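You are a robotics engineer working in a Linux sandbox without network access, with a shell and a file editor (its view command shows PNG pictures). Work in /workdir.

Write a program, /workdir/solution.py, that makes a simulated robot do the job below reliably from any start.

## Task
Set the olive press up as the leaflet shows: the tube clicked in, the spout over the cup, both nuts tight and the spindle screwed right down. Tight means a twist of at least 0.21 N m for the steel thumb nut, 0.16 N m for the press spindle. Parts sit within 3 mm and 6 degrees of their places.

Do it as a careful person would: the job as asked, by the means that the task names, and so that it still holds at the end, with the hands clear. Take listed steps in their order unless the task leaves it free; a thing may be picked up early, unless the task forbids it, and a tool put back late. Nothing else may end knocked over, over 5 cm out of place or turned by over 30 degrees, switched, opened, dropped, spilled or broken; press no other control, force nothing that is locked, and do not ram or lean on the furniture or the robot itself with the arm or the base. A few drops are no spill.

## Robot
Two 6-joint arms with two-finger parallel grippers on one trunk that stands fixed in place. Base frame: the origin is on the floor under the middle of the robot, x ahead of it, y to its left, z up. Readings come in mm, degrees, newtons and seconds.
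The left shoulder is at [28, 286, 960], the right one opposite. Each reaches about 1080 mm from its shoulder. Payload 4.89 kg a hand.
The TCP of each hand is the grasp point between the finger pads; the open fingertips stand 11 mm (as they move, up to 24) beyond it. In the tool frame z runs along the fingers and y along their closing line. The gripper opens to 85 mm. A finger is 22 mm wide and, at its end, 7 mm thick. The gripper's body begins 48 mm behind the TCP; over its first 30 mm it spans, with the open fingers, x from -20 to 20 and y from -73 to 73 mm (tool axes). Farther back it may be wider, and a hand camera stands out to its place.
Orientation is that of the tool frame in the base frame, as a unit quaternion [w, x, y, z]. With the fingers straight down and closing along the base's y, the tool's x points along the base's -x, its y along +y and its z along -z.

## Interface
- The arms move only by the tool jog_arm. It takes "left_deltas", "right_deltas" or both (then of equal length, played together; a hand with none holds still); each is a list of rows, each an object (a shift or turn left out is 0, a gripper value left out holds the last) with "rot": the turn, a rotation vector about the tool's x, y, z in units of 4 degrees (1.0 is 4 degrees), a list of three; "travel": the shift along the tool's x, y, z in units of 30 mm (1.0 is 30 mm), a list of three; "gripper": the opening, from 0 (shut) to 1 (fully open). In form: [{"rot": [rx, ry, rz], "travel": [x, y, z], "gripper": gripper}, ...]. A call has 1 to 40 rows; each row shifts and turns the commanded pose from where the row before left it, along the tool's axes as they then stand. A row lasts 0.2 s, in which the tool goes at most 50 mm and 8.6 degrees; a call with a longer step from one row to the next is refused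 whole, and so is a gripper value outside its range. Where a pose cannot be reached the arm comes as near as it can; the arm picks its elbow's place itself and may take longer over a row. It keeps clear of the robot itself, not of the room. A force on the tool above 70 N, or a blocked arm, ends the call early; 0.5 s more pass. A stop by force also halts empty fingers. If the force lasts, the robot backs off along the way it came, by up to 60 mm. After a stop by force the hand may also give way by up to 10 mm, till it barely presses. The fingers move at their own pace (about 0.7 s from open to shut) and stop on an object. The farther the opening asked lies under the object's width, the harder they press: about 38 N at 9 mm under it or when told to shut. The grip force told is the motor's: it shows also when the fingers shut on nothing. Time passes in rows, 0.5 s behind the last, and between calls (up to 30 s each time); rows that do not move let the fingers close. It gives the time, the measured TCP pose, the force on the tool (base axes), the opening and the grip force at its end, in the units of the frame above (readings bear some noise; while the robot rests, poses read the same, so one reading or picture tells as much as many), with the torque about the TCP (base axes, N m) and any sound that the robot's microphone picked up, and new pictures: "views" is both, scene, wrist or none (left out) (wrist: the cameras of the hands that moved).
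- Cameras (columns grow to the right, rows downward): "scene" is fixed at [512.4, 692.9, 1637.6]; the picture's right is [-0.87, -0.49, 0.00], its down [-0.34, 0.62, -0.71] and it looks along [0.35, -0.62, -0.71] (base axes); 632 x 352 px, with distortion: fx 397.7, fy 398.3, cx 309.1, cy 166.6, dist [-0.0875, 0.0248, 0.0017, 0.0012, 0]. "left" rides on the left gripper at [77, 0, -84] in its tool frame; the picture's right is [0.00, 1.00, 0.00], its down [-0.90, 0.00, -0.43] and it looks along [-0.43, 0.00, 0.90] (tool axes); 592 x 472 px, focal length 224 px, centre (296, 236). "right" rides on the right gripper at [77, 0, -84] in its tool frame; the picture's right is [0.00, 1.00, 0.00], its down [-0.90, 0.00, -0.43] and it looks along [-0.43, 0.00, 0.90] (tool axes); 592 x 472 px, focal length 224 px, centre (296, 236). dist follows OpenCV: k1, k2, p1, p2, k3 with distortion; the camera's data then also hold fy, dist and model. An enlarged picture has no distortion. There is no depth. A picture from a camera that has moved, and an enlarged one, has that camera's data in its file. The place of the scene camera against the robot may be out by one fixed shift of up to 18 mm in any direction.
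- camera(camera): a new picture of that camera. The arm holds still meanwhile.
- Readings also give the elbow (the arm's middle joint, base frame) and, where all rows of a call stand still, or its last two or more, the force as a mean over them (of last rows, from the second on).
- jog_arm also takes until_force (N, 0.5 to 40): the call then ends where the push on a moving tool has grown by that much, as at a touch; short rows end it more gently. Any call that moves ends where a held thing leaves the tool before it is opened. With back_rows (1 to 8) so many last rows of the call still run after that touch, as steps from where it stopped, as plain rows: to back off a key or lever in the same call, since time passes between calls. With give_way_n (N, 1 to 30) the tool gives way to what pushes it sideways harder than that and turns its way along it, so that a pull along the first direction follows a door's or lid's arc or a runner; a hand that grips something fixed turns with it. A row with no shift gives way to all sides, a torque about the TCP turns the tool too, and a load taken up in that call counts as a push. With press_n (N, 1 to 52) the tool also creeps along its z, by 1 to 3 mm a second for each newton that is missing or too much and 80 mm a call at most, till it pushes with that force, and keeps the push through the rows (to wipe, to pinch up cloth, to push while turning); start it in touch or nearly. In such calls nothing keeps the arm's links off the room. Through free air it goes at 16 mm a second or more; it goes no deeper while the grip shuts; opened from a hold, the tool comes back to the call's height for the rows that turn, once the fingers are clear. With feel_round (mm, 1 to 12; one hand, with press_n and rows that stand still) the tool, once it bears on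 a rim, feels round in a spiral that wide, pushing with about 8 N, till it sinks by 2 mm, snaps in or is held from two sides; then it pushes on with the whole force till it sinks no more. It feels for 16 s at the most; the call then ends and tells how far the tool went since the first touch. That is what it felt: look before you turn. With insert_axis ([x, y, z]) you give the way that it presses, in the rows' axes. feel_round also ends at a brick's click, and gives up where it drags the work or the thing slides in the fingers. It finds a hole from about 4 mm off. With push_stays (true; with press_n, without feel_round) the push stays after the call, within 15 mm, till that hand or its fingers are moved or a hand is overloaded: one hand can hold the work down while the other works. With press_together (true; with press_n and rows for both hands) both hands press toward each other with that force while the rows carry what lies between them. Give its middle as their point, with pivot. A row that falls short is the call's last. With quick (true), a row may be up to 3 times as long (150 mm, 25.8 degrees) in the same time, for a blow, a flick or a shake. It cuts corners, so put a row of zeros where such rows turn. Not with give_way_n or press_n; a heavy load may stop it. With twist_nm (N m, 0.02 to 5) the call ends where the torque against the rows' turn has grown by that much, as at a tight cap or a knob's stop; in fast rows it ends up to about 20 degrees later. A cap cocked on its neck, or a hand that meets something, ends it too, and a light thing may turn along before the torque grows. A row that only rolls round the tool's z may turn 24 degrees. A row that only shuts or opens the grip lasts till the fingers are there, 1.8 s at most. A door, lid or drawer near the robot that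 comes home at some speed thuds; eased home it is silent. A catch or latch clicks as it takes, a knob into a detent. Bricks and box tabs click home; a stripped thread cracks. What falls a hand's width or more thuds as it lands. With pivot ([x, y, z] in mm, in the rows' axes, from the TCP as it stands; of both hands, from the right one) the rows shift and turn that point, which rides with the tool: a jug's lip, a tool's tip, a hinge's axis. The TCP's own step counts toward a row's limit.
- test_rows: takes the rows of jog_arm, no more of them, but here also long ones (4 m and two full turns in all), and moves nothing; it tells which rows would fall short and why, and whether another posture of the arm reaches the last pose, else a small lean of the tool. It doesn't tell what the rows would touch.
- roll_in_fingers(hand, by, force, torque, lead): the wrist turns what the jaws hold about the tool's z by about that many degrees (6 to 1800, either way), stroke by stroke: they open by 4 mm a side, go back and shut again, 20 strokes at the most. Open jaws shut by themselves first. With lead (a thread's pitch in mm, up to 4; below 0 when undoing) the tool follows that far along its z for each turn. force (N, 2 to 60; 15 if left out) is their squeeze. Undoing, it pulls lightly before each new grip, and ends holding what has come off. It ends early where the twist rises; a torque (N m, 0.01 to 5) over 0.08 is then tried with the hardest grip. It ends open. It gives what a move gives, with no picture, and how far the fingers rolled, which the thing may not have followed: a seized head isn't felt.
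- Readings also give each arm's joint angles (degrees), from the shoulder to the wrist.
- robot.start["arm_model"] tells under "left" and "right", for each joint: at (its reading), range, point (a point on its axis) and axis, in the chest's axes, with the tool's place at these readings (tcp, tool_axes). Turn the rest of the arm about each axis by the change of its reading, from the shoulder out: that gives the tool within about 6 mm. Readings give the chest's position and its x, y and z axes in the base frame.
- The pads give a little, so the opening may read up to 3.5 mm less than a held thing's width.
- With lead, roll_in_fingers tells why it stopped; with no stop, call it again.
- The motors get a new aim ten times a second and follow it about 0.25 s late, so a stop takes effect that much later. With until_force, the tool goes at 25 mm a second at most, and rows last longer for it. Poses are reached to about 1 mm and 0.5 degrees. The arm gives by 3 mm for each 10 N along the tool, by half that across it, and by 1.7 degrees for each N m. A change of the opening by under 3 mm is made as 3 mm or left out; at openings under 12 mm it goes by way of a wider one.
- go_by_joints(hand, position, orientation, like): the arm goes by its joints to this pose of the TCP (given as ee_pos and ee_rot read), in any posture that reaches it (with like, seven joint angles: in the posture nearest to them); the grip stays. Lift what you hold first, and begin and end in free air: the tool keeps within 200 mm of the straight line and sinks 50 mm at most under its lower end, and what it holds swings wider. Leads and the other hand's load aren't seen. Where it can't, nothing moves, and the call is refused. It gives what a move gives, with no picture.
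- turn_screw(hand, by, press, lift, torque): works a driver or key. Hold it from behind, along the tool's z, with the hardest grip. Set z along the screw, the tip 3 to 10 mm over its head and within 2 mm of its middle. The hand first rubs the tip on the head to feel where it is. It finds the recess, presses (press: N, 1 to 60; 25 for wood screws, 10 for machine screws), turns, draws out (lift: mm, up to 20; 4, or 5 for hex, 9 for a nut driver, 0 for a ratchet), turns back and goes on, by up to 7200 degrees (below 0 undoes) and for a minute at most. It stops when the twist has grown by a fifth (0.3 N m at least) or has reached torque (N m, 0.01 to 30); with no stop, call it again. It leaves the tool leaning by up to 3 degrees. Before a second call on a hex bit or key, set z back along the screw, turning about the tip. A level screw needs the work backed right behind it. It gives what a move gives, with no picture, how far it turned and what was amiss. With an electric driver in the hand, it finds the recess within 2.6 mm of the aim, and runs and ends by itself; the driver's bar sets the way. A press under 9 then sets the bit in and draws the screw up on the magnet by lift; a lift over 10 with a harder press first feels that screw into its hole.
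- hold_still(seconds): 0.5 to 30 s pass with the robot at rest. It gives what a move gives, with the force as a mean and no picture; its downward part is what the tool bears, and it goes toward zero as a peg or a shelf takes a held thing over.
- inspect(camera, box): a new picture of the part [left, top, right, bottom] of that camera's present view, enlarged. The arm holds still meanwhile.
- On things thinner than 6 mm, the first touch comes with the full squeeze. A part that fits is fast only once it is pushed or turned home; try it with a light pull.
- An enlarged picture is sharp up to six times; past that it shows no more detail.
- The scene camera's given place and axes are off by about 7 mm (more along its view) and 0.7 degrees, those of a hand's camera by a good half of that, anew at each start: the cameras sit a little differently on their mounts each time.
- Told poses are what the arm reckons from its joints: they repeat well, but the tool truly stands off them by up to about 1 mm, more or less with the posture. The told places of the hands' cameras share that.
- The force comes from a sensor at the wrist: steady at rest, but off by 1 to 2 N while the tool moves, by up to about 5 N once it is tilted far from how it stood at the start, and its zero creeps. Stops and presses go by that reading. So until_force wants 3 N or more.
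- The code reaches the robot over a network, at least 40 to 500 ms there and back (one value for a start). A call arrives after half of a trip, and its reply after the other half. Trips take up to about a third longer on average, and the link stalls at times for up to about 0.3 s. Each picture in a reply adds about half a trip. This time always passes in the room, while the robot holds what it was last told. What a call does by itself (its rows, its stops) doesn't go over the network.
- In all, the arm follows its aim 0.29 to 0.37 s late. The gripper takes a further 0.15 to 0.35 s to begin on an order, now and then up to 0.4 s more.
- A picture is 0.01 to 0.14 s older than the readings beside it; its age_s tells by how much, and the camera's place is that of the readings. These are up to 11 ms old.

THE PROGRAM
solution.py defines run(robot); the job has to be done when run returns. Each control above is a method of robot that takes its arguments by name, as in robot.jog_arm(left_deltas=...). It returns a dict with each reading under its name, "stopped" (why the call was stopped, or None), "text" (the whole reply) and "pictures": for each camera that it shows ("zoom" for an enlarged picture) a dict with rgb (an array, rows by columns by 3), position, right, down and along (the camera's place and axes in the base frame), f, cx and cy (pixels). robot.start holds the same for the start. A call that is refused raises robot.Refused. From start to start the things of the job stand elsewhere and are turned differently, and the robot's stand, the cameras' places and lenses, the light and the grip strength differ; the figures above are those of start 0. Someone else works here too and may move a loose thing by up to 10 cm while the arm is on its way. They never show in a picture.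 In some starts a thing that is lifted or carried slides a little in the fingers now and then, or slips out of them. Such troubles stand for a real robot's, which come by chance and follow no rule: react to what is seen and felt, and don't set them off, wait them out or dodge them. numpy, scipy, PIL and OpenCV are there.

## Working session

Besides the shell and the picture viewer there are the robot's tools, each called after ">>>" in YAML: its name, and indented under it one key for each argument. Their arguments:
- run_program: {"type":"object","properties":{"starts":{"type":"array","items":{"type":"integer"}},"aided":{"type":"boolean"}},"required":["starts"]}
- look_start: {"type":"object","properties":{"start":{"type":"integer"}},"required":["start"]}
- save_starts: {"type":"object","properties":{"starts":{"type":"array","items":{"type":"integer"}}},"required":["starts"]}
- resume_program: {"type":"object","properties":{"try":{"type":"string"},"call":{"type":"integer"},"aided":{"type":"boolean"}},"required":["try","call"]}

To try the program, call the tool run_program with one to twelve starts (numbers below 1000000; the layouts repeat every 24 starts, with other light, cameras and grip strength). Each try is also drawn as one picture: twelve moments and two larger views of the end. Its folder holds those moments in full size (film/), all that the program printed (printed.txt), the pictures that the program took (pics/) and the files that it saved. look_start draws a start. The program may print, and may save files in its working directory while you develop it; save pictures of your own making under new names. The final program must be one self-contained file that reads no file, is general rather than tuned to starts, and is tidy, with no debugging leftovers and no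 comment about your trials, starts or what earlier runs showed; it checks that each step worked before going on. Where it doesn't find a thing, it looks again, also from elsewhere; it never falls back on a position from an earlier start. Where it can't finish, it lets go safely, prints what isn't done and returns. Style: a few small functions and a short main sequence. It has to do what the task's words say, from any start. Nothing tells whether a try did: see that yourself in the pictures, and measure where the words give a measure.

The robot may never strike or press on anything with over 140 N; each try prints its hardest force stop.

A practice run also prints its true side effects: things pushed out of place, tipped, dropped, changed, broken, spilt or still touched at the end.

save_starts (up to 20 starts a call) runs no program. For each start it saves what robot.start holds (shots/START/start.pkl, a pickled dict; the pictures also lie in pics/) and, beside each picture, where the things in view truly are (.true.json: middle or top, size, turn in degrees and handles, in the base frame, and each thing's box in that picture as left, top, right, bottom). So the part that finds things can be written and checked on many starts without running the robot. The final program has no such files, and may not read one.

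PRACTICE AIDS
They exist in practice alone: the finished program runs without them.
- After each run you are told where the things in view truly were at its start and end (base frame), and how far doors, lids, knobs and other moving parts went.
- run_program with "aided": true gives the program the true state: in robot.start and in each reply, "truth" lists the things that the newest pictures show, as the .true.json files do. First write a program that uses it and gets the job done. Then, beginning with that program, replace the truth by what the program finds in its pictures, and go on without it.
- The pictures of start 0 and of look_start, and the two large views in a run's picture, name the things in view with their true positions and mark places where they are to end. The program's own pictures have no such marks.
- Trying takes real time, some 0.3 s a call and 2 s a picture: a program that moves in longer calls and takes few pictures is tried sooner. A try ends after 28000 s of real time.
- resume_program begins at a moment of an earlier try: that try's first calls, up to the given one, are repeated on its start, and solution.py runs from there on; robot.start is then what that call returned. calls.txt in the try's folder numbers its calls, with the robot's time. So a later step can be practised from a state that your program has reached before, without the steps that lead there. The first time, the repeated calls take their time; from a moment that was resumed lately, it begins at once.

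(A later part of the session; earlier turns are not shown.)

```bash
cd /workdir; cat src/40_arm.py src/50_parts.py
```

```text
# ---------------------------------------------------------------- moving an arm

ROW_TRAVEL, ROW_TURN = 30.0, 4.0                # the units of a row
REST = np.array([-12.0, -8, 98, 100, 90, 0])
FLIP_POSTURES = {False: np.array([-11.0, -11, 130, 179, 81, -5]), True: np.array([-10.0, 3, 91, -26, -81, -5])}


class Arm:
    """One arm with its gripper and camera; blocks maps names to the things that it must not hit."""

    def __init__(self, robot, side, blocks):
        self.robot, self.side, self.blocks = robot, side, blocks
        self.outwards = 1 if side == 'left' else -1
        self.other = self.press = self.wood = self.table_view = None
        self.held = None                        # the held part's pose in the tool's axes
        self.taken = None                       # the thing that was last gripped, as it then lay
        self.load, self.things, self.correction, self.rest = [], [], np.eye(4), REST
        self.sounds = ''
        self.read(robot.start)
        self.aim = self.pose
        self.full_view = Picture(robot.start['pictures'][side], self.correction, [])
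        self.mount = inverse(self.pose) @ self.full_view.told

    def call(self, control, **arguments):
        try:
            return getattr(self.robot, control)(**arguments)
        except self.robot.Refused as refusal:
            self.aim = self.pose
            raise Trouble(f'the robot refused a call ({refusal})') from refusal

    def read(self, reply):
        value = lambda name: np.array(reply[f'{self.side}_{name}'], float)
        self.pose = shift(*value('ee_pos'))
        self.pose[:3, :3] = Rotation.from_quat(np.roll(value('ee_rot'), -1)).as_matrix()
        self.joints = np.delete(value('joint angles'), 2)
        self.force, self.moment, self.opening = value('force'), value('moment'), float(value('opening'))
        self.reply = reply
        self.sounds += ''.join(line for line in reply.get('text', '').splitlines() if line.startswith('heard'))

    def balls(self, joints=None, loaded=True):
        return arm_balls(self.side, self.joints if joints is None else joints, self.opening, self.load if loaded else [])

    def obstacles(self, *ignored):
        return np.array([block for name, group in self.blocks.items() if name not in ignored for block in group], float)

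    def rows(self, poses, step, turn):
        """Rows that lead the commanded pose through the poses, in the tenths to which the robot takes them."""
        rows = []
        for goal in poses:
            start, whole = self.aim, between(self.aim, goal)
            count = max(1, math.ceil(max(norm(whole[:3]) / step, norm(whole[3:]) / turn)))
            for share in np.arange(1, count + 1) / count:
                six = between(self.aim, start @ nudge(share * whole)).round(1)
                rows.append({'travel': list(six[:3] / ROW_TRAVEL), 'rot': list(six[3:] / ROW_TURN)})
                self.aim = self.aim @ nudge(six)
        return rows

    def jog(self, rows, **options):
        """Plays rows; returns why they were stopped, or None."""
        for first in range(0, len(rows), 40):
            self.read(self.call('jog_arm', **{self.side + '_deltas': rows[first:first + 40]}, **options))
            if self.reply['stopped']:
                self.aim = self.pose
                if 'left the tool' in self.reply['stopped']:
                    self.load, self.held = [], None
                break
        return self.reply['stopped']

    def follow(self, *poses, step=30, turn=7, **options):
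        return self.jog(self.rows(poses, step, turn), **options)

    def move(self, *poses, step=30):
        stopped = self.follow(*poses, step=step)
        if stopped or norm(between(self.pose, poses[-1])[:3]) > 15:
            self.aim = self.pose
            raise Trouble(f'the {self.side} arm did not get through ({stopped})')

    def settle(self, goal, within=0.45):
        """Moves to a pose and takes up what the arm's dead band leaves."""
        self.move(goal)
        for _ in range(4):
            miss = between(self.pose, goal)
            if norm(miss[:3]) < within and norm(miss[3:]) < within:
                break
            self.aim = self.aim @ nudge(-0.7 * miss)
            self.move(shift(z=2.5) @ goal, shift(z=2.5) @ goal, goal, goal)

    def grip(self, opening):
        self.jog([{'gripper': float(np.clip(opening / 85, 0, 1))}])

    def feel(self):
        """The force on the tool at rest."""
        self.jog([{}] * 3)
        self.other.read(self.reply)
        return self.force

    def raised(self, joints):
        """Postures above this one, each with how much higher it is; straight above it as far as the arm reaches."""
        tool = forward(self.side, joints)[0]
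        straight = [(rise, backward(self.side, shift(z=rise) @ tool, joints[4] < 0)) for rise in (40, 80, 130, 200)]
        swung = [(15 * angle, joints - angle * np.array([0, 1, 0, 1, 0, 0])) for angle in (0, 7, 15, 25, 40)]
        return [(rise, posture) for rise, posture in straight + swung if posture is not None and abs(posture - joints).max() < 90]

    def ways_over(self, goal):
        """Postures on ways to a goal that are raised at their ends, the lowest first."""
        pairs = sorted(itertools.product(self.raised(self.joints), self.raised(goal)), key=lambda pair: pair[0][0] + pair[1][0])
        return [[self.joints, first, last, goal] for (_, first), (_, last) in pairs]

    def ways_round(self, goal):
        """Postures on curves for the load, those first on which it is least high and most over bare table."""
        shares, (middle, blocks) = np.linspace(0, 1, 13), (self.load[0][:, :3].mean(axis=0), self.obstacles())
        tools = [forward(self.side, self.joints + min(1, share / 0.75) * (goal - self.joints))[0] for share in shares]
        start, end = carry(tools[0], middle), carry(tools[-1], middle)
        weights = np.column_stack([math.comb(3, n) * shares ** n * (1 - shares) ** (3 - n) for n in range(4)])
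        curves = [weights @ [start, start + (x, 0, z), end + last, end] for x in (0, -150, -320) for z in (0, 100, 220)
                  for last in [*ring(180, 0, 12)[3:10], *ring(400, 0, 12)[3:10], *ring(180, 60, 12)[3:10], (0, 0, 60)]]

        def risk(curve):
            under = np.c_[curve[1:, :2], np.full((12, 2), (BOARD + 36, 35))]
            hazard = 250 * (gaps(under, blocks).min(axis=1) < 0) + 5 * np.maximum(TABLE_EDGE + 100 - curve[1:, 0], 0)
            return norm(np.diff(curve, axis=0)) @ (curve[1:, 2] - TABLE + hazard)

        for curve in sorted(curves, key=risk):
            postures = [backward(self.side, shift(*point - carry(tool, middle)) @ tool, goal[4] < 0) for point, tool in zip(curve, tools)]
            if all(joints is not None for joints in postures) and abs(np.diff(postures, axis=0)).max() < 45:
                yield postures

    def leg(self, start, end, step):
        """Joint angles from start to end, for each of which the tool goes on by a step at most."""
        poses = [forward(self.side, joints)[0] for joints in np.linspace(start, end, 5)]
        steps = np.array(list(map(between, poses, poses[1:])))
        count = 4 * max(norm(steps[:, :3]).max() / step, norm(steps[:, 3:]).max() / 7)
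        return np.linspace(start, end, math.ceil(count) + 1)[1:]

    def route(self, goal):
        """Joint angles along a free way to the goal, closer together where there is little room."""
        blocks, other = self.obstacles(), self.other.balls()

        def room(joints):
            balls = self.balls(joints)
            apart = norm(balls[:, None, :3] - other[:, :3]) - balls[:, 3:] - other[:, 3]
            return np.r_[gaps(balls, blocks).min(axis=0), apart.min()]

        if room(goal).min() < -4:
            raise Trouble(f'no room for the {self.side} arm')
        given = np.minimum(room(self.joints), room(goal)) - 2
        trials = [(12, self.ways_round)] * len(self.load) + [(margin, self.ways_over) for margin in (20, 10, 4, 0)]
        for margin, ways in trials:
            for corners in ways(goal):
                free = lambda way: all(np.all(room(joints) > np.minimum(margin, given)) for joints in way)
                way = free(corners[1:-1]) and [joints for leg in zip(corners, corners[1:]) for joints in self.leg(*leg, 22 if self.load else 38)]
                if way and free(way):
                    return [joints for a, b in zip([self.joints] + way, way)
                            for joints in (self.leg(a, b, 12) if room(b).min() < 20 else [b])]
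        raise Trouble(f'no free way for the {self.side} arm')

    def flip(self, flipped):
        """Turns the wrist over, where there is room for it."""
        for aside in np.outer((0, -7, 7, -14, -21), (1, 0, 0, 0, 0, 0)):
            self.travel(FLIP_POSTURES[not flipped] + aside)
            goal = FLIP_POSTURES[flipped] + aside
            pose = forward(self.side, goal)[0]
            with contextlib.suppress(Trouble):
                self.read(self.call('go_by_joints', hand=self.side, position=list(pose[:3, 3]), like=list(np.insert(goal, 2, 0)),
                                    orientation=list(np.roll(Rotation.from_matrix(pose[:3, :3]).as_quat(), 1))))
                self.aim = self.pose
            if flipped == (self.joints[4] < 0):
                return
        raise Trouble(f'the {self.side} wrist could not be turned over')

    def travel(self, goal):
        """Goes to these joint angles through free air."""
        if (goal[4] < 0) != (self.joints[4] < 0):
            self.flip(bool(goal[4] < 0))
        if norm(between(self.aim, self.pose)[:3]) > 1.5 or norm(between(self.aim, self.pose)[3:]) > 0.8:
            log('aim off', between(self.aim, self.pose))
            self.aim = self.pose
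        if abs(goal - self.joints).max() > 0.5:
            self.move(*(forward(self.side, joints)[0] for joints in self.route(goal)), step=45)

    def stand_by(self):
        self.travel(self.rest)

    def go(self, pose, flipped=False):
        goal = backward(self.side, pose, flipped)
        if goal is None:
            raise Trouble(f'out of reach of the {self.side} arm')
        self.travel(goal)

    def ease(self, poses, flipped, opening, blocks):
        """How well the arm can take all these poses: more with room about it and away from its limits."""
        postures = [backward(self.side, pose, flipped) for pose in poses]
        if any(joints is None for joints in postures) or np.ptp(postures, axis=0).max() > 180:
            return -math.inf
        marks = []
        for joints in postures:
            balls = arm_balls(self.side, joints, opening)
            gap = gaps(balls, blocks).min()
            if min(gap, np.min(balls[:, 2] - balls[:, 3]) - TABLE) < 0:
                return -math.inf
            marks.append(12 * math.log(min(gap, 30) + 1) + min(joints[2], 45) / 3
                         - abs(joints[5]) / 25 - (abs(abs(joints[4]) - 90) / 25) ** 2)
        return min(marks)

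    def viewpoint(self, target, distance, attitude):
        """The tool's pose from which its camera sees a target clear of the fingers."""
        sight = self.mount[:3, 3] + distance * unit(np.array([-0.17, 0, 1]))
        return shift(*target) @ attitude @ shift(*-sight)

    def snap(self, target, radius):
        """An enlarged picture of the ball about a target."""
        view = self.full_view
        view.camera = self.pose @ self.mount @ self.correction
        corners = view.project(target + radius * np.vstack([np.eye(3), -np.eye(3)]) @ view.camera[:3, :3].T)
        size = np.array(view.rgb.shape[1::-1])
        low = np.clip(corners[[0, 1, 3, 4]].min(axis=0), 0, size - 30)
        high = np.clip(corners[[0, 1, 3, 4]].max(axis=0), low + 30, size)
        reply = self.call('inspect', camera=self.side, box=[int(v) for v in (*low, *high)])
        hiders = np.vstack([carry_balls(self.pose, hand_balls(self.opening)[:-5]), self.other.balls(loaded=False)])
        return Picture(reply['pictures']['zoom'], self.correction, hiders, self.wood)


# ---------------------------------------------------------------- the parts

@dataclasses.dataclass
class Grasp:
    hold: np.ndarray        # the tool's pose in the part's frame
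    width: float            # between the fingers
    opening: float          # of the fingers on their way to it
    cost: float


def grasp(fingertips, width, cost=0, spare=24):
    """The grasp in which the fingers end at a pose in the part's frame."""
    return Grasp(fingertips @ shift(z=-tip_length(width)), width, width + spare, cost)


def balls_at(points, radius):
    return np.c_[points, np.full(len(points), radius)]


@dataclasses.dataclass(eq=False)
class Part:
    name: str
    outline: object
    tint: tuple             # of its top
    balls: np.ndarray       # cover it
    rests: list             # (pose on the table with its top over the origin, yaws to search); the best comes last
    grasps: list = ()
    makeshifts: list = ()   # grasps that will only do to shift it on the table
    symmetry: int = 0       # the least turn about its axis that leaves it as it was; 0 if it is round
    entry: float = 12       # from how far above its place it has to go straight down
    push: float = 4         # the force with which it is felt to be down
    slack: float = 2.7      # how far from its place it may be seen
    sure: float = 0.7       # the mark from which it is taken as found when it is examined
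    lookalikes: list = ()   # poses in its own frame that it is easily mistaken for
    close_outline: object = None    # the outline for close looks, against any background
    seat_outline: object = None     # and for when it is in the press

    def __post_init__(self):
        self.close_outline = self.close_outline or self.outline
        self.seat_outline = self.seat_outline or self.close_outline

    def turned(self, pose):
        """Poses that are all as good as this one."""
        return [pose @ spin('z', angle) @ spin('x', flip) for angle in range(0, 360, self.symmetry or 10)
                for flip in ((0, 180) if self.rests is IN_THE_RACK else (0,))]

    def aligned(self, pose, model):
        """The pose, turned about its axis as near to the model as makes no difference."""
        angle = bearing((inverse(pose) @ model)[:, 0])
        return pose @ spin('z', self.symmetry * round(angle / self.symmetry) if self.symmetry else angle)

    def overturned(self):
        """Its pose upside down on the same spot, in its own frame."""
        return shift(z=2 * self.bounds(np.eye(4))[0][2]) @ spin('x', 180)

    def tumbled(self, middle):
        """The poses in which it may have come down with its middle at a point."""
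        return [shift(*middle) @ spin('z', yaw) @ spin('y', pitch) @ shift(*-self.bounds(np.eye(4))[0]) for pitch in (0, 90, 180)
                for yaw in range(0, 360 if pitch == 90 else self.symmetry or 1, 15 if self.symmetry >= 180 else 30)]

    def blocks(self, pose):
        return [(x, y, 0, 0, 0, r, z + r) for x, y, z, r in carry_balls(pose, self.balls)]

    def bounds(self, pose):
        """The middle and the radius of a ball about it."""
        middle = (self.balls[:, :3].min(axis=0) + self.balls[:, :3].max(axis=0)) / 2
        return carry(pose, middle), np.max(norm(self.balls[:, :3] - middle) + self.balls[:, 3])


PRESS_BALLS = np.vstack([balls_at([(0, y, z) for y in POSTS for z in range(810, 950, 15)], 14), (0, 0, 790, 90)])
UPRIGHT = [(np.eye(4), [0])]
IN_THE_RACK = [(shift(z=67) @ spin('y', -90), range(0, 180, 5))]

BED_PLATE = Part('press', bed_outline, RED, np.array([(0, 0, BED - 80, 80)]), [(shift(z=-TABLE), range(-20, 21, 4))])
STAND = Part('stand', stand_outline, DARK, balls_at([(x, y, 15) for x in (-15, 15) for y in (-15, 15)], 15), UPRIGHT)
CUP = Part('cup', cup_outline, BLUE, np.array([(0, 0, 23, 28)]), [(shift(-23, 0, 22) @ spin('y', 84), ()), *UPRIGHT],
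           grasps=[grasp(shift(z=26) @ pointing(0, tilt), 54, tilt / 5) for tilt in (0, 12, 25)],
           makeshifts=[grasp(shift(z=z) @ pointing(0, tilt, roll) @ shift(z=10), 51, spare=16)
                       for z, tilt in ((30, 40), (30, 50), (30, 85), (22, 130), (22, 140)) for roll in (0, 180)],
           close_outline=cup_body, sure=0.63)
PAN = Part('pan', pan_outline, STEEL, np.vstack([balls_at([*ring(73, 21, 60), *ring(72, 3, 24)], 3), (-92, 0, 10, 13)]),
           [(np.eye(4), range(0, 360, 5))], symmetry=360, lookalikes=[spin('z', angle) for angle in (-9, -4.5, 4.5, 9)],
           grasps=[grasp(spin('z', angle) @ shift(73.5, 0, 8 + abs(tilt) / 6) @ pointing(90, tilt, roll), 3, abs(tilt) / 3)
                   for angle in (140, 130, 120) for tilt in (0, -20, 20) for roll in (0, 180)])
TUBE = Part('tube', tube_outline, STEEL, balls_at([(0, 0, z) for z in (11, 31, 51)], 12),
            [(shift(-31, 0, 11) @ spin('y', 90), range(0, 360, 10))], entry=21, push=6, lookalikes=[shift(z=62) @ spin('x', 180)],
            grasps=[grasp(shift(9 - 11 * math.cos(math.radians(tilt)), 0, 42) @ pointing(0, tilt, roll), 22)
                    for tilt, roll in ((45, 0), (55, 0), (62, 180), (70, 180))],
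            makeshifts=[grasp(shift(z=z) @ spin('x', skew) @ pointing(0, tilt, roll) @ shift(z=6), 22,
                              abs(z - 31) / 3 + abs(skew), spare=10 + abs(skew) / 2)
                        for z, skew in ((31, 0), (14, 0), (48, 0), (31, -25), (31, 25))
                        for tilt in (40, 55, 70, 90, 110, 125, 140) for roll in (0, 180)],
            close_outline=functools.partial(tube_outline, tint=ANY))
MAT = Part('mat', mat_outline, OLIVE, balls_at([*ring(54, 0, 24), *ring(30, 0, 8)], 7), IN_THE_RACK, entry=27, slack=5, sure=0.6,
           lookalikes=[shift(z=-10), shift(z=10)], seat_outline=mat_far_side,
           grasps=[grasp(shift(x=-40) @ pointing(0, 90, roll), 10) for roll in (90, -90)])
DISC = Part('disc', disc_outline, STEEL, balls_at([*ring(56, 0, 24), *ring(30, 0, 8)], 5), IN_THE_RACK, entry=27, slack=5,
            lookalikes=[shift(z=-4), shift(z=4)], close_outline=disc_face,
            grasps=[grasp(shift(x=-40) @ pointing(0, 90, roll), 4) for roll in (90, -90)])
BLOCK = Part('block', block_outline, BROWN, np.vstack([balls_at(ring(50, 6, 20), 9), (0, 0, 15, 23)]), UPRIGHT, entry=24, push=6,
             grasps=[grasp(shift(z=18 + tilt / 6) @ pointing(0, tilt), 46, tilt / 5) for tilt in (0, 15, 30)],
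             close_outline=block_top)
BEAM = Part('beam', beam_outline, RED, balls_at([(x, y, 12) for x in (-9, 9) for y in range(-114, 115, 19)], 13),
            [(np.eye(4), range(0, 180, 3))], symmetry=180, entry=42, push=15, sure=0.55,
            grasps=[grasp(shift(0, tilt / 6 - y, 4 + tilt / 7) @ pointing(90, tilt, roll), 40, tilt / 8 + y / 2, spare=16)
                    for y in (0, 30) for tilt, roll in ((15, 0), (30, 0), (45, 0), (30, 180), (45, 180), (55, 180))],
            makeshifts=[grasp(shift(0, y, 3.5 + 0.36 * abs(lean) + tilt / 7) @ spin('y', lean) @ pointing(90, tilt), 40,
                              lean ** 2 / 12 + abs(y) / 3 + tilt / 8, spare=16)
                        for y in (0, -30, 30, -60, 60) for lean in (0, -8, 8, -15, 15, -21, 21) for tilt in (0, 25)])
NUT = Part('nut', nut_outline, STEEL, balls_at(ring(7, 8, 6), 9), [(shift(-8, 0, 15) @ spin('y', 90), ()), *UPRIGHT],
           push=5, close_outline=nut_body,
           grasps=[grasp(shift(tilt / 15, 0, 3 + tilt / 7) @ pointing(0, tilt), 30, tilt / 8, spare=20) for tilt in (20, 30, 40, 50)],
           makeshifts=[grasp(shift(x, 0, z) @ pointing(0, tilt, roll), 30, spare=10) for roll in (0, 180)
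                       for x, z, tilt in ((0, 5, 0), (5, 10, 65), (5, 11, 90), (6, 8, 130), (5, 9, 140), (3, 10, 155))])
SPINDLE = Part('spindle', spindle_outline, BLACK,
               np.vstack([balls_at(ring(18, 64, 6), 10), balls_at([(0, 0, z) for z in (8, 24, 40)], 9)]),
               [(shift(z=3), range(0, 60, 10)), (shift(-55, 0, 7.5) @ spin('y', 74), range(0, 360, 8))],
               symmetry=60, entry=27, push=8, sure=0.58, lookalikes=[spin('z', angle) for angle in (20, 40)],
               grasps=[grasp(shift(z=z) @ pointing(0, tilt, roll) @ shift(z=14), 55, tilt / 10 + 2 * (z - 65), spare=16)
                       for z in (65, 70) for tilt in (28, 40, 55, 70, 85) for roll in (0, 180)],
               makeshifts=[*(grasp(shift(-12, 0, 65) @ pointing(0, 90, roll), 16, spare=16) for roll in (90, -90)),
                           *(grasp(shift(z=36) @ pointing(0, tilt, roll) @ shift(z=6), 16, 25) for tilt in (110, 135) for roll in (0, 180))])
```

```bash
cd /workdir; cat src/60_look.py
```

```text
# ---------------------------------------------------------------- looking

# Stiffnesses of three shifts, three turns and the part's turn about its own axis.
ON_A_LEVEL = (0.2, 0.2, 20, 20, 20, 0.1, 0.05)     # a part that rests, in the base's axes
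IN_THE_JAWS = (0.1, 0.6, 0.1, 1.5, 0.2, 1.5, 0.1)   # a part that is held, in the tool's axes
IN_THE_PRESS = (0.1, 0.1, 0.3, 1, 1, 0.1, 0.05)     # a part that has been fitted, in the base's axes
ANYHOW = (0.05, 0.05, 0.05, 0.05, 0.05, 0.05, 0.05)
VIEWS = ((820, 340, 520, 0, 6), (850, 100, 500, 10, 12), (800, 420, 440, 35, 22))   # x, y, distance, azimuth, tilt


@dataclasses.dataclass(eq=False)
class Thing:
    """A part as seen somewhere, with a mark from 0 to 1 for how well it matched."""
    part: Part
    pose: np.ndarray
    mark: float
    astray: bool = False    # whether it may lie anyhow and anywhere

    def covers(self, other):
        hull = cv2.convexHull(carry(self.pose, self.part.balls[:, :3])[:, :2].astype(np.float32))
        middle = other.part.bounds(other.pose)[0]
        return cv2.pointPolygonTest(hull, tuple(middle[:2]), True) > -10 - self.part.balls[:, 3].min()


def refine(outline, pictures, guess, axes, stiffness, reaches):
    """Moves a guessed pose, along and about the given axes, until the outline lies on the pictures' edges."""
    def place(values, _=None):
        return axes @ nudge(values[:6]) @ inverse(axes) @ guess @ spin('z', values[6])

    values, share = fit(outline, pictures, place, stiffness, reaches)
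    return place(values), share


def identify(picture, part, guess, lookalikes, reaches=(6, 4, 2, 1, 1)):
    """The part as it rests near the guess."""
    def attempt(start):
        pose, share = refine(part.outline, [picture], start, shift(*part.bounds(guess)[0]), ON_A_LEVEL, reaches)
        return Thing(part, part.aligned(pose, guess), share * max(0, colour_match(picture, part.outline, pose)[0]))

    return max((attempt(guess @ other) for other in (np.eye(4), *lookalikes)), key=lambda thing: thing.mark)


def look_at(arm, part, guess, lookalikes=()):
    middle, radius = part.bounds(guess)
    return identify(arm.snap(middle, radius + 15), part, guess, lookalikes)


def look_with_both(arm, part, outline, guesses, axes, stiffness):
    """The part as both hands' cameras see it near one of the guesses, by this arm's reckoning."""
    middle, radius = part.bounds(guesses[0])
    pictures = [each.snap(middle, radius + 12) for each in (arm, arm.other)]
    pictures[1].camera = arm.press @ inverse(arm.other.press) @ pictures[1].camera
    fits = [refine(outline, pictures, guess, axes, stiffness, (radius / 8 + 4, 5, 3, 2, 1, 1)) for guess in guesses]
    pose, share = max(fits, key=lambda fitted: fitted[1])
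    return Thing(part, part.aligned(pose, guesses[0]), share)


def stand_back(arm):
    """Both hands go out of the way, to where their cameras see the press."""
    for each in (arm, arm.other):
        each.stand_by()
        if each.opening < 80:
            each.grip(85)
    arm.feel()


def look_in_press(arm, part, seat):
    """The part as it is seen at its seat."""
    stand_back(arm)
    goal = arm.press @ seat
    guesses = [goal @ other for other in (np.eye(4), *part.lookalikes)]
    return look_with_both(arm, part, part.seat_outline, guesses, shift(*part.bounds(goal)[0]), IN_THE_PRESS)


def overview(arm, view, middle_y=0):
    x, y, distance, azimuth, tilt = view
    target = np.array([x, middle_y + arm.outwards * y, TABLE])
    arm.other.stand_by()
    arm.go(arm.viewpoint(target, distance, pointing(-arm.outwards * azimuth, tilt)))
    if arm.opening < 80:
        arm.grip(85)
    arm.feel()
    picture = arm.snap(target, 340)
    if arm.wood is None:
        arm.wood = picture.wood = wood_colour(picture)
    return picture


def slots_beside(mats):
    """The places in the rack next to these mats and between them."""
    poses = [mat.pose @ shift(z=step * SLOT_PITCH) for mat in mats for step in (-1, 1, -2, 2, -3, 3)]
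    taken = [mat.pose for mat in mats]
    return [pose for n, pose in enumerate(poses) if all(norm((pose - other)[:3, 3]) > 25 for other in taken + poses[:n])]


def note(arm, things):
    """These are now the things on this arm's half of the table."""
    for thing in arm.things:
        arm.blocks.pop(thing, None)
    arm.things = things
    arm.blocks.update({thing: thing.part.blocks(thing.pose) for thing in things})


def look_round(arm, view, parts):
    """Notes which of the parts stand on this arm's half of the table, and where."""
    picture = overview(arm, view, arm.press[1, 3])
    x, y, _ = carry(inverse(arm.press), TABLE_TOP).T
    beside_press = (x < -160) | (abs(y) > 135) & ((x < 140) | (abs(y) > 250))
    in_reach = norm((TABLE_TOP - carry(MIRROR[arm.side], SHOULDER))[:, :2]) < 1040
    area = TABLE_TOP[(abs(arm.outwards * y - 320) < 350) & beside_press & in_reach]
    picture.hiders = np.vstack([picture.hiders, carry_balls(arm.press, PRESS_BALLS)])
    things = []
    for group in (set(parts) - {DISC}, set(parts) & {DISC}, {STAND}):
        candidates = []
        for part in group:
            mats = [thing for thing in things if thing.part is MAT]
            guesses = slots_beside(mats) if part is DISC else search(picture, part, area, 2 + 2 * parts.count(part))
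            candidates += [identify(picture, part, guess, (), (4, 2, 1.5)) for guess in guesses]
        for thing in sorted(candidates, key=lambda thing: -thing.mark):
            wanted = sum(other.part is thing.part for other in things) < max(1, parts.count(thing.part))
            if wanted and thing.mark > 0.15 and not any(other.covers(thing) or thing.covers(other) for other in things):
                things.append(thing)
    log('round', arm.side, *(f'{t.part.name} {t.part.bounds(t.pose)[0][:2].round()} {t.mark:.2f};' for t in things))
    note(arm, things)
    if view == VIEWS[0]:
        arm.table_view = picture
    arm.blocks['rack'] += [(*thing.pose[:2, 3], bearing(thing.pose[:, 2]), 26, 52, 0, RACK_TOP)
                           for thing in things if thing.part in (MAT, DISC)]


def find(arms, part, parts):
    """The arm that has the part before it, and the part as it sees it; parts are all that are still loose."""
    def marks(arm):
        return [thing.mark for thing in arm.things if thing.part is part] + [0]

    for view, arm in itertools.product(VIEWS, sorted(arms, key=lambda arm: -max(marks(arm)))):
        look_round(arm, view, parts)
        for thing in (thing for thing in arm.things if thing.part is part):
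            closer = look_at(arm, part, thing.pose, part.lookalikes)
            log('closer', part.name, closer.pose[:3, 3], closer.mark)
            if closer.mark > 0.25:
                thing.pose = closer.pose
                return arm, thing
    raise Trouble(f'the {part.name} was not found')


def watch(arms):
    """Each hand's whole view of the table."""
    stand_back(arms[0])
    return [arm.snap(carry(arm.press, (0, 0, BED)), 2000) for arm in arms]


def difference(old, new, tint):
    """An image of two layers: how far a picture has taken on a tint since an earlier one, and where it is not hidden."""
    pixels = np.dstack(np.indices(new.rgb.shape[:2])[::-1]) - new.centre
    points = carry(new.camera, 500 * np.dstack([pixels / new.f, np.ones(new.rgb.shape[:2])]))
    was, now = (cv2.GaussianBlur(np.sqrt(image), (0, 0), 1.2) for image in (old.sample(old.project(points)), new.rgb))
    beyond = np.maximum(now - cv2.dilate(was, None), cv2.erode(was, None) - now).max(axis=2)
    change = np.clip(beyond / 0.6 - 0.3, 0, 1) * (0.3 + 0.7 * cv2.dilate(likeness(new, tint), None))
    seen = new.shows(points)
    return np.dstack([seen * cv2.GaussianBlur(change, (0, 0), 1.5), seen])


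def likeliest_spot(part, spots, change):
    """The spot at which the part, lying one way or another, covers the most change."""
    marks = [change(spots[:, None] + carry(pose, part.balls[:, :3])).mean(axis=1) for pose in part.tumbled((0, 0, 0))]
    return spots[np.max(marks, axis=0).argmax()]


def changed_places(part, before, after, blocks):
    """The places where the pictures have changed as they would if the part had fallen there, the likeliest first."""
    images = [(new, difference(old, new, part.tint)) for old, new in zip(before, after)]

    def change(points):
        total = sum(picture.sample(picture.project(points), image) for picture, image in images)
        return total[..., 0] / (total[..., 1] + 0.5)

    room = TABLE_TOP[::2, None] + np.outer(range(8, 210, 6), (0, 0, 1))
    spots = np.vstack([piece[change(piece) > 0.17] for piece in np.array_split(room, 8)])
    height = np.concatenate([gaps(balls_at(piece, 0), blocks).min(axis=1) for piece in np.array_split(spots, 20)])
    spots = spots[(height > -3) & (height < 35)]
    for _ in range(4):
        if len(spots):
            near = norm(spots - likeliest_spot(part, spots[::len(spots) // 3000 + 1], change)) < 20 + part.bounds(np.eye(4))[1] / 3
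            yield part.tumbled(likeliest_spot(part, spots[near], change))
            spots = spots[~near]


def best_match(part, pictures, guesses):
    """The part as it lies, in whatever way, near one of the guesses."""
    def match(guess, reaches):
        pose, share = refine(part.close_outline, pictures, guess, shift(*part.bounds(guess)[0]), ANYHOW, reaches)
        inside = carry(pose, part.balls[None, :, :3])
        own = np.mean([picture.sample(picture.project(inside), image) for picture, image in zip(pictures, images)])
        return Thing(part, pose, share * min(1, own / 0.2), astray=True)

    images = [cv2.dilate(likeness(picture, part.tint), np.ones((15, 15))) for picture in pictures]
    rough = sorted((match(guess, (16, 11, 8, 5, 3)) for guess in guesses), key=lambda thing: -thing.mark)
    turns = [np.eye(4), part.overturned(), *(spin('z', angle) for angle in (20, 40) if part.symmetry == 60)]
    return max((match(thing.pose @ turn, (6, 4, 3, 2, 1, 1)) for thing in rough[:5] for turn in turns), key=lambda thing: thing.mark)


def examine(arm, part, guesses):
    """The part as it is seen from three sides, near one of the guesses."""
    (middle, radius), pictures = part.bounds(guesses[0]), []
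    arm.other.stand_by()
    for azimuth, tilt in ((10, 12), (-25, 35), (55, 38), (20, 45), (0, 30), (35, 25)):
        with contextlib.suppress(Trouble):
            arm.go(arm.viewpoint(middle, 330, pointing(-arm.outwards * azimuth, tilt)))
            arm.feel()
            pictures.append(arm.snap(middle, radius + 40))
        if len(pictures) == 3:
            break

    return best_match(part, pictures, guesses) if len(pictures) > 1 else Thing(part, guesses[0], 0)


def find_stray(arms, part, parts, before, others):
    """Like find, for a part that has fallen since the pictures from before, which showed the others; None if it is not seen."""
    after, resting = watch(arms), []
    for arm in arms:
        look_round(arm, VIEWS[0], parts)
        after.append(arm.table_view)
        resting += [[thing.pose, *part.tumbled(part.bounds(thing.pose)[0])] for thing in arm.things
                    if thing.part is part and all(norm((thing.pose - other.pose)[:3, 3]) > 10 for other in others)]
    blocks = arms[0].obstacles(*(thing for arm in arms for thing in arm.things if thing.part is part))
    for guesses in itertools.chain(resting, changed_places(part, before, after, blocks)):
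        arm = max(arms, key=lambda arm: arm.outwards * (guesses[0][1, 3] - arm.press[1, 3]))
        thing = examine(arm, part, guesses)
        log('stray', part.name, len(guesses), part.bounds(guesses[0])[0], '->', part.bounds(thing.pose)[0], thing.pose[:3, 2], thing.mark, truth(part.name))
        if thing.mark > part.sure:
            for each in arms:
                same = [other for other in each.things if thing.covers(other) and (other.part is part or other.mark < 0.3)]
                note(each, [other for other in each.things if other not in same] + [thing] * (each is arm))
            return arm, thing
    return None


def calibrate(arm, press):
    """Sees the press from several sides, which gives both its pose and how the camera sits on the hand."""
    target, pictures = carry(press, (-40, 0, 800)), []
    arm.other.stand_by()
    for distance, azimuth, tilt, roll in ((330, 20, 30, -85), (300, 20, 45, 0), (350, 15, 33, 130), (560, 60, 42, 0)):
        arm.go(arm.viewpoint(target, distance, pointing(-arm.outwards * azimuth, tilt, -arm.outwards * roll)))
        arm.feel()
        pictures.append(arm.snap(target, 175))

    def place(values, picture):
        return picture.camera @ inverse(picture.told @ nudge(values[3:])) @ press @ shift(*values[:2]) @ spin('z', values[2])

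    values, share = fit(press_outline, pictures, place, [0, 0, 0] + [0.02] * 6, (12, 8, 5, 3, 2, 1.5, 1, 1))
    log('calibrate', arm.side, values, share)
    if share > 0.55:
        arm.correction, arm.press = nudge(values[3:]), press @ shift(*values[:2]) @ spin('z', values[2])
        arm.rest = arm.joints
    return share > 0.55


def press_blocks(press):
    def block(x, y, *size):
        return (*carry(press, (x, y, 0))[:2], bearing(press[:, 0]), *size)

    return [block(-40, 0, 120, 135, 0, BOARD), block(0, 0, 20, 125, 0, 800), block(0, 0, 0, 0, 80, PAN_FLOOR),
            block(0, 0, 0, 0, 5, PAN_FLOOR + 16), block(RING_X, 0, 0, 0, 28, BOARD + 4),
            *(block(0, y, 0, 0, 9, SHOULDERS) for y in POSTS), *(block(0, y, 0, 0, 4, STUD_TOPS) for y in POSTS),
            block(330, 0, 150, 250, 0, 800), block(350, 0, 130, 250, 0, 1010)]


def survey(arms, parts):
    """Finds the press, calibrates both cameras on it and notes what stands about."""
    for view, arm in itertools.product(VIEWS[1:] + VIEWS[:1], arms):
        for guess in search(overview(arm, view), BED_PLATE, TABLE_TOP, 1):
            log('press', guess[:2, 3], bearing(guess[:, 0]))
            arm.blocks['press'] = press_blocks(guess)
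            arm.blocks['unseen'] = [(*TABLE_BLOCK[:6], 870)]
            if calibrate(arm, guess) and calibrate(arm.other, arm.press):
                arm.blocks['press'] = press_blocks(arm.press)
                for each in (arm.other, arm):
                    look_round(each, VIEWS[0], parts)
                del arm.blocks['unseen']
                return
    raise Trouble('the press was not found')
```

```bash
cd /workdir; cat src/70_handle.py src/80_steps.py src/90_main.py
```

```text
# ---------------------------------------------------------------- taking and placing

BACK = shift(z=-70)                             # from a grasp to the pose before it
LIFT = 45                                       # how far a part is first lifted straight up
HOVER = 20                                      # how far over its entry it is carried


@dataclasses.dataclass
class Plan:
    ease: float
    grasp: Grasp
    flipped: bool           # whether the wrist is turned over
    here: np.ndarray        # the part's pose when it is taken
    goal: np.ndarray = None  # and when it is let go


def easiest(arm, poses, way, flipped, opening, rise, blocks):
    """Of these poses of a part, the one that suits the arm best in this grasp, and how well it does."""
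    tools = [pose @ way.hold for pose in poses]
    marks = [arm.ease((tool, tool @ BACK, shift(z=rise) @ tool), flipped, opening, blocks) for tool in tools]
    return poses[np.argmax(marks)], max(marks)


def ways_to_take(arm, thing, grasps, blocks):
    """Plans for those of the grasps in which the arm can get at a thing."""
    plans = []
    for way, flipped in itertools.product(grasps, (False, True)):
        here, ease = easiest(arm, thing.part.turned(thing.pose), way, flipped, way.opening, LIFT, blocks)
        plans.append(Plan(ease - way.cost - 10 * flipped, way, flipped, here))
    return [plan for plan in plans if plan.ease > -math.inf]


def best_plan(arm, part, ways, place, blocks):
    """The best of the ways to take a part that also get it to this place, or None."""
    plans = []
    for plan in ways:
        goal, ease = easiest(arm, part.turned(place), plan.grasp, plan.flipped, plan.grasp.width + 8, part.entry + HOVER, blocks)
        plans.append(dataclasses.replace(plan, ease=plan.ease + ease, goal=goal))
    return max((plan for plan in plans if plan.ease > -math.inf), key=lambda plan: plan.ease, default=None)


def plan_move(arm, thing, place, blocks):
    """A way to take a thing straight to its place, or None."""
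    return best_plan(arm, thing.part, ways_to_take(arm, thing, thing.part.grasps, blocks), place, blocks)


def plan_shift(arm, thing, place, blocks):
    """A way to shift a thing to a free spot of the table from which it can be taken to its place, or None."""
    part = thing.part
    ways = ways_to_take(arm, thing, [*part.grasps, *part.makeshifts], blocks) if part.makeshifts else []
    ways = sorted(ways, key=lambda plan: -plan.ease)[:12]
    for (rest, _), x, y, yaw in itertools.product(part.rests[::-1], (800, 730), (400, 320, 480), (0, 45, -45, 90, -90, 135, -135, 180)):
        spot = shift(x, arm.outwards * y, TABLE) @ spin('z', yaw) @ rest
        if ways and gaps(carry_balls(spot, part.balls), blocks).min() > 40:
            plan = best_plan(arm, part, ways, spot, blocks)
            if plan and plan_move(arm, Thing(part, spot, 1), place, blocks):
                return plan
    return None


def reach(arm, tool, part):
    """Goes forward, with care, to a pose in which the open fingers stand about a part."""
    arm.settle(tool @ shift(z=-50))
    for _ in range(2):
        if not arm.follow(tool, step=5, until_force=6) or norm(between(arm.pose, tool)[:3]) < 2.5:
            return
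        log('touch', between(tool, arm.pose), arm.force)
    raise Trouble(f'the fingers met something at the {part.name}')


def close_on(arm, way, part):
    arm.grip(way.width - 12)
    if not max(way.width - 5, 1.5) < arm.opening < way.width + 7:
        raise Trouble(f'the fingers missed the {part.name}')


def take(arm, thing, plan):
    """Grips the thing and lifts it; the arm then knows it as its load."""
    part, here = thing.part, plan.here
    arm.other.stand_by()
    arm.grip(plan.grasp.opening)
    arm.go(here @ plan.grasp.hold @ BACK, plan.flipped)
    if not thing.astray:
        arm.feel()
        seen = look_at(arm, part, here, [other for other in part.lookalikes if other[2, 2] > 0])
        log('seen', part.name, between(here, seen.pose), seen.mark)
        if seen.mark < 0.15 or norm(between(here, seen.pose)) > 15:
            raise Trouble(f'the {part.name} is no longer where it was')
        here = seen.pose
    tool = here @ plan.grasp.hold
    reach(arm, tool, part)
    close_on(arm, plan.grasp, part)
    log('grip', part.name, arm.opening, arm.force)
    arm.blocks.pop(thing, None)
    arm.taken = Thing(part, here, 1)
    carry_as(arm, part, here)
    arm.move(shift(z=LIFT) @ tool, step=12)


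def carry_as(arm, part, pose):
    arm.held = inverse(arm.pose) @ pose
    arm.load = [carry_balls(arm.held, part.balls)]


def check_hold(arm, part):
    """Measures how the part sits in the fingers."""
    arm.feel()
    guess, pads = arm.pose @ arm.held, arm.pose @ shift(z=15)
    sight = unit((pads - arm.pose @ arm.mount)[:3, 3])
    lookalikes = [guess @ other for other in part.lookalikes if abs((arm.held @ other - arm.held)[1, 3]) < 2]
    guesses = [guess, *lookalikes, *(shift(*step * sight) @ guess for step in (-5, 5)),
               *(pads @ spin('y', angle) @ inverse(pads) @ guess for angle in (-9, 9))]
    seen = look_with_both(arm, part, part.close_outline, guesses, pads, IN_THE_JAWS)
    log('hold', part.name, between(pads, seen.pose @ inverse(guess) @ pads), seen.mark)
    if seen.mark < 0.3:
        raise Trouble(f'the {part.name} has shifted in the fingers')
    carry_as(arm, part, seen.pose)


def lower(arm, part, goal, beyond):
    """Takes the held part down to a touch, giving way to the side where it binds; returns its height over the goal."""
    tool = goal @ inverse(arm.held)
    arm.settle(shift(z=part.entry) @ tool)
    free, aside = arm.feel(), np.zeros(2)
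    for height in np.arange(part.entry - 3, -beyond - 1, -3):
        if arm.follow(*[shift(*aside, height) @ tool] * 3):
            raise Trouble(f'the {part.name} could not be lowered ({arm.reply["stopped"]})')
        push = arm.force - free
        log('   down', height, arm.pose[:3, 3] - tool[:3, 3], push)
        if push[2] > part.push:
            arm.move(shift(*aside, max(height, arm.pose[2, 3] - tool[2, 3] - 1)) @ tool)
            break
        aside = np.clip(aside + push[:2] / 6, -3, 3)
    log('lower', arm.pose[:3, 3] - tool[:3, 3], push, aside)
    return arm.pose[2, 3] - tool[2, 3]


def release(arm, by=12):
    arm.grip(arm.opening + by)
    arm.load, arm.held = [], None
    arm.move(arm.aim @ BACK, step=10)


def go_over(arm, part, goal):
    """Carries the held part to above a goal."""
    arm.go(shift(z=part.entry + HOVER) @ goal @ inverse(arm.held), arm.joints[4] < 0)


def set_aside(arm, part, spot):
    go_over(arm, part, spot)
    lower(arm, part, spot, beyond=15)
    release(arm)


def fit_in(arm, part, goal):
    """Lowers the held part into its place, trying to the sides where it will not go in, and lets go.

    A layer is not lowered to a touch, as a finger is under it; it slides down the tube by itself.
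    """
    blocks, layer = arm.obstacles('table') - (0, 0, 0, 0, 0, 0, 3), part.rests is IN_THE_RACK
    go_over(arm, part, goal)
    for x, y in ((0, 0), (0, 0), (1.5, 0), (-1.5, 0), (0, 1.5), (0, -1.5)):
        check_hold(arm, part)
        tool = goal @ inverse(arm.held)
        if arm.ease((tool, shift(z=part.entry) @ tool), arm.joints[4] < 0, arm.opening, blocks) == -math.inf:
            break
        if lower(arm, part, shift(x, y) @ goal, beyond=0 if layer else 8) < 2.2:
            return release(arm, 8 if layer else 12)
        arm.move(shift(z=part.entry + HOVER / 2) @ tool, step=8)
    raise Trouble(f'the {part.name} would not go into its place')


def bring(seer, thing, seat):
    """Takes a thing to its seat in the press and returns the arm that did so.

    Where no grasp will do for that, it only shifts the thing to a better spot, and returns None.
    """
    for arm, planner in itertools.product((seer, seer.other), (plan_move, plan_shift)):
        plan = planner(arm, thing, arm.press @ seat, arm.obstacles(thing, 'table'))
        if plan:
            log('plan', thing.part.name, arm.side, planner.__name__, plan.ease, *(backward(arm.side, T @ plan.grasp.hold, plan.flipped).round() for T in (plan.here, plan.goal)))
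            take(arm, thing, plan)
            if planner is plan_shift:
                return set_aside(arm, thing.part, plan.goal)
            fit_in(arm, thing.part, plan.goal)
            return arm
    raise Trouble(f'there is no way to take the {thing.part.name}')


def back_off(arm):
    """Puts back what the hand still holds, or draws the empty hand away."""
    if arm.held is not None:
        arm.follow(shift(z=30) @ arm.aim, step=8)
        with contextlib.suppress(Trouble):
            set_aside(arm, arm.taken.part, arm.taken.pose)
    if arm.held is None and gaps(arm.balls(), arm.obstacles()).min() < 70:
        arm.grip(arm.opening + 14)
        arm.follow(arm.aim @ BACK, step=10)


@contextlib.contextmanager
def attempt(arms):
    """After a mishap, gets the hands clear so that the step can be tried again."""
    try:
        yield
    except Trouble as trouble:
        print(f'Mishap: {trouble}.')
        log('TROUBLE', trouble, truth(*str(trouble).split()))
        for arm in arms:
            back_off(arm)


# ---------------------------------------------------------------- the steps

TUBE_TOP = 878.0
LOWEST_RELEASE, FINGER_ROOM = 860.0, 25.0       # for a level layer with a finger under it: over the pan's rim, over the stack
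PAN_SEAT = shift(0.8, 1.2, BED)                 # the layers settle towards the hand that lets them go, so it leans the other way


@dataclasses.dataclass
class Thread:
    length: float           # from its first bite to tight
    pitch: float
    torque: float           # N m, with a margin over what counts as tight
    grasps: list


NUT_THREAD = Thread(7.5, 1.25, 0.33, NUT.grasps[:3])
SPINDLE_THREAD = Thread(12, 2, 0.28, [grasp(shift(z=65) @ pointing(0, tilt) @ shift(z=12), 51, tilt / 8) for tilt in (20, 30, 40)])


def sits(thing, goal):
    """Whether a thing is seen to be in this pose."""
    part = thing.part
    miss = min((between(goal, pose) for pose in part.turned(thing.pose)), key=lambda miss: norm(miss[3:]))
    turn = miss[3:] if part.symmetry >= 180 else miss[3:5]
    if norm(miss[:3]) < 30: log('sits', part.name, miss, thing.mark, truth(part.name, z=goal[2, 3]))
    return thing.mark > 0.25 and norm(miss[:3]) < part.slack and norm(turn) < 4.5


def put(arms, loose, part, seat, release_at=None):
    """Gets a loose part into its seat, which is given in the press's frame, and sees that it is there."""
    press_views, before, astray = watch(arms), None, False
    for _ in range(7):
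        for arm in arms:
            arm.taken = None
        with attempt(arms):
            arm, thing = astray and find_stray(arms, part, loose, *before) or find(arms, part, loose)
            if not astray:
                before = (press_views + [each.table_view for each in arms],
                          [other for each in arms for other in each.things if other is not thing])
            if not sits(thing, arm.press @ seat):
                arm = bring(arm, thing, seat if release_at is None else release_at)
                if arm is None:
                    continue
                if not sits(look_in_press(arm, part, seat), arm.press @ seat):
                    raise Trouble(f'the {part.name} does not sit right')
            loose.remove(part)
            arm.blocks.pop(thing, None)
            arm.blocks[part, len(loose)] = part.blocks(arm.press @ seat)
            save_state(f'{13 - len(loose)}{part.name}', arms, [p.name for p in loose])
            return arm
        astray = astray or any(arm.taken for arm in arms)
    raise Trouble(f'the {part.name} is not in its place')


def press_down(arm, top):
    """Presses on a point with the edge of the shut fingers until something snaps."""
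    blocks = np.array(arm.blocks['press'], float)
    tools = [(tilt, top @ pointing(azimuth, tilt) @ shift(-11, 0, -tip_length(0))) for azimuth in range(-60, 61, 15) for tilt in (15, 25, 35)]
    _, tool = max(tools, key=lambda entry: arm.ease((entry[1], shift(z=30) @ entry[1]), False, 0, blocks) - entry[0] / 5)
    arm.grip(0)
    arm.go(shift(z=30) @ tool)
    arm.settle(shift(z=8) @ tool)
    free = arm.feel()
    for depth in range(0, 52, 4):
        if arm.follow(shift(z=-depth) @ tool) or 'snap' in arm.sounds or arm.force[2] - free[2] > 52 or arm.pose[2, 3] < tool[2, 3] - 9:
            break
    log('click', depth, arm.force - free, arm.pose[:3, 3] - tool[:3, 3], tool[:3, 2])
    arm.move(shift(z=30) @ tool, step=10)


def click_tube(arm, seat):
    """Presses the tube home; returns where its axis then stands in the press's frame."""
    for _ in range(4):
        tube = look_in_press(arm, TUBE, seat)
        if 'snap' in arm.sounds + arm.other.sounds and sits(tube, arm.press @ seat):
            return shift(*(inverse(arm.press) @ tube.pose)[:2, 3])
        with attempt([arm]):
            press_down(arm, shift(*tube.pose[:2, 3], TUBE_TOP))
    raise Trouble('the tube has not clicked in')


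def stack_layers(arms, loose, axis):
    """Threads mats and disc on the tube; returns the height of the stack's top."""
    top = PAN_FLOOR
    for part in (MAT, MAT, DISC, MAT, MAT):
        thickness = part.grasps[0].width
        put(arms, loose, part, axis @ shift(z=top + thickness / 2), axis @ shift(z=max(LOWEST_RELEASE, top + FINGER_ROOM)))
        top += thickness
    return top


def plan_strokes(arms, seat, thread, blocks):
    """The arm, the grasp, the part's pose at the start of a stroke and the stroke's angle that suit best."""
    plans = []
    for arm, way, swing, azimuth in itertools.product(arms, thread.grasps, (60, 90, 120), range(-30, 121, 15)):
        start = arm.press @ seat @ spin('z', azimuth)
        tools = [start @ shift(z=height) @ spin('z', -angle) @ way.hold
                 for angle in range(0, swing + 1, 30) for height in (1.5, thread.length + 25)]
        plans.append((arm.ease(tools, False, way.width + 14, blocks) + swing / 6 - way.cost, arm, way, start, swing))
    ease, *plan = max(plans, key=lambda plan: plan[0])
    log('strokes', ease, plan[0].side, plan[1].cost * 8, bearing(plan[2][:, 0]), plan[3])
    if ease == -math.inf:
        raise Trouble('there is no room to turn')
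    return plan


def twist(arm, axis):
    """The torque with which the tool turns a thing clockwise about an upright axis."""
    return arm.moment[2] + np.cross((arm.pose - axis)[:3, 3] / 1000, arm.force)[2]


def stroke(arm, part, thread, way, start, angles):
    """Grips, turns clockwise, lets go and swings back; returns the angle, whether it met a stop and the last torque.

    It turns through the angles, or with none in small steps up to the thread's torque.
    """
    def helix(turns, sink=0):
        return [start @ shift(z=-sink - thread.pitch * turn / 360) @ spin('z', -turn) @ way.hold for turn in turns]

    free = twist(arm, start)
    close_on(arm, way, part)
    if angles:
        stopped = bool(arm.follow(*helix(angles, 1), twist_nm=0.2))
    else:
        for tool in helix(range(2, 26, 2)):
            arm.follow(tool)
            log('    step', twist(arm, start) - free)
            if twist(arm, start) - free > thread.torque + 0.05:
                break
        stopped = twist(arm, start) - free > 0.7 * thread.torque
    angle, torque = -bearing((inverse(start) @ arm.pose @ inverse(way.hold))[:, 0]), twist(arm, start)
    arm.grip(way.width + 14)
    torque -= twist(arm, start)
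    arm.move(*helix(np.linspace(angle, 0, math.ceil(abs(angle) / 6.9) + 2), thread.pitch * angle / 720))
    return angle, stopped, torque


def tighten(arms, part, seat, thread, height, blocks):
    """Turns a part that stands this high over its seat down its thread, until the torque is reached."""
    arm, way, start, swing = plan_strokes(arms, seat, thread, blocks)
    arm.grip(way.width + 14)
    arm.go(start @ shift(z=height) @ way.hold @ BACK)
    reach(arm, start @ shift(z=height) @ way.hold, part)
    stopped = False
    while height > -2.5:
        step = 6 if height > 1.2 else 3
        angle, stopped, torque = stroke(arm, part, thread, way, start @ shift(z=height), () if stopped else range(step, swing + 1, step))
        height -= thread.pitch * max(angle, 10) / 360
        log('stroke', angle, stopped, torque, height, arm.force, truth(part.name, z=920))
        if torque > thread.torque:
            return arm.move(arm.aim @ BACK, step=10)
    raise Trouble(f'the {part.name} turns without getting tight')


def screw_down(arms, loose, part, seat, thread):
    """Sets a nut or the spindle on its thread and screws it right down."""
    height = thread.length
    arm = put(arms, loose, part, shift(z=height) @ seat)
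    for _ in range(4):
        with attempt(arms):
            tighten(arms, part, seat, thread, height, arm.obstacles('table', (part, len(loose))))
            if sits(look_in_press(arm, part, seat), arm.press @ seat):
                return
        seen = max((look_in_press(arm, part, shift(z=rise) @ seat) for rise in np.linspace(0, thread.length, 4)), key=lambda thing: thing.mark)
        height = np.clip(seen.pose[2, 3] - seat[2, 3], 0, thread.length)
    raise Trouble(f'the {part.name} is not tight')


def set_up(arms, loose):
    survey(arms, loose)
    put(arms, loose, CUP, shift(RING_X, 0, BOARD))
    put(arms, loose, PAN, PAN_SEAT)
    tube_seat = PAN_SEAT @ shift(z=PAN_FLOOR - BED)
    axis = click_tube(put(arms, loose, TUBE, tube_seat @ shift(z=1)), tube_seat)
    top = stack_layers(arms, loose, axis)
    put(arms, loose, BLOCK, shift(*axis[:2, 3] / 2, top))
    put(arms, loose, BEAM, shift(z=SHOULDERS))
    for y in POSTS:
        screw_down(arms, loose, NUT, shift(0, y, BEAM_TOP), NUT_THREAD)
    screw_down(arms, loose, SPINDLE, shift(z=top + 37), SPINDLE_THREAD)


def run(robot):
    blocks = {'table': [TABLE_BLOCK], 'unseen': [(*TABLE_BLOCK[:6], STUD_TOPS + 5)], 'rack': []}
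    arms = right, left = Arm(robot, 'right', blocks), Arm(robot, 'left', blocks)
    right.other, left.other = left, right
    loose = [CUP, PAN, TUBE, MAT, MAT, DISC, MAT, MAT, BLOCK, BEAM, NUT, NUT, SPINDLE]
    try:
        set_up(arms, loose)
        print('The press is set up.')
    except Trouble as trouble:
        print(f'Not done: {trouble}. Still to be fitted: {", ".join(part.name for part in loose) or "nothing"}.')
        for arm in arms:
            with contextlib.suppress(Trouble):
                back_off(arm)
                arm.stand_by()
```

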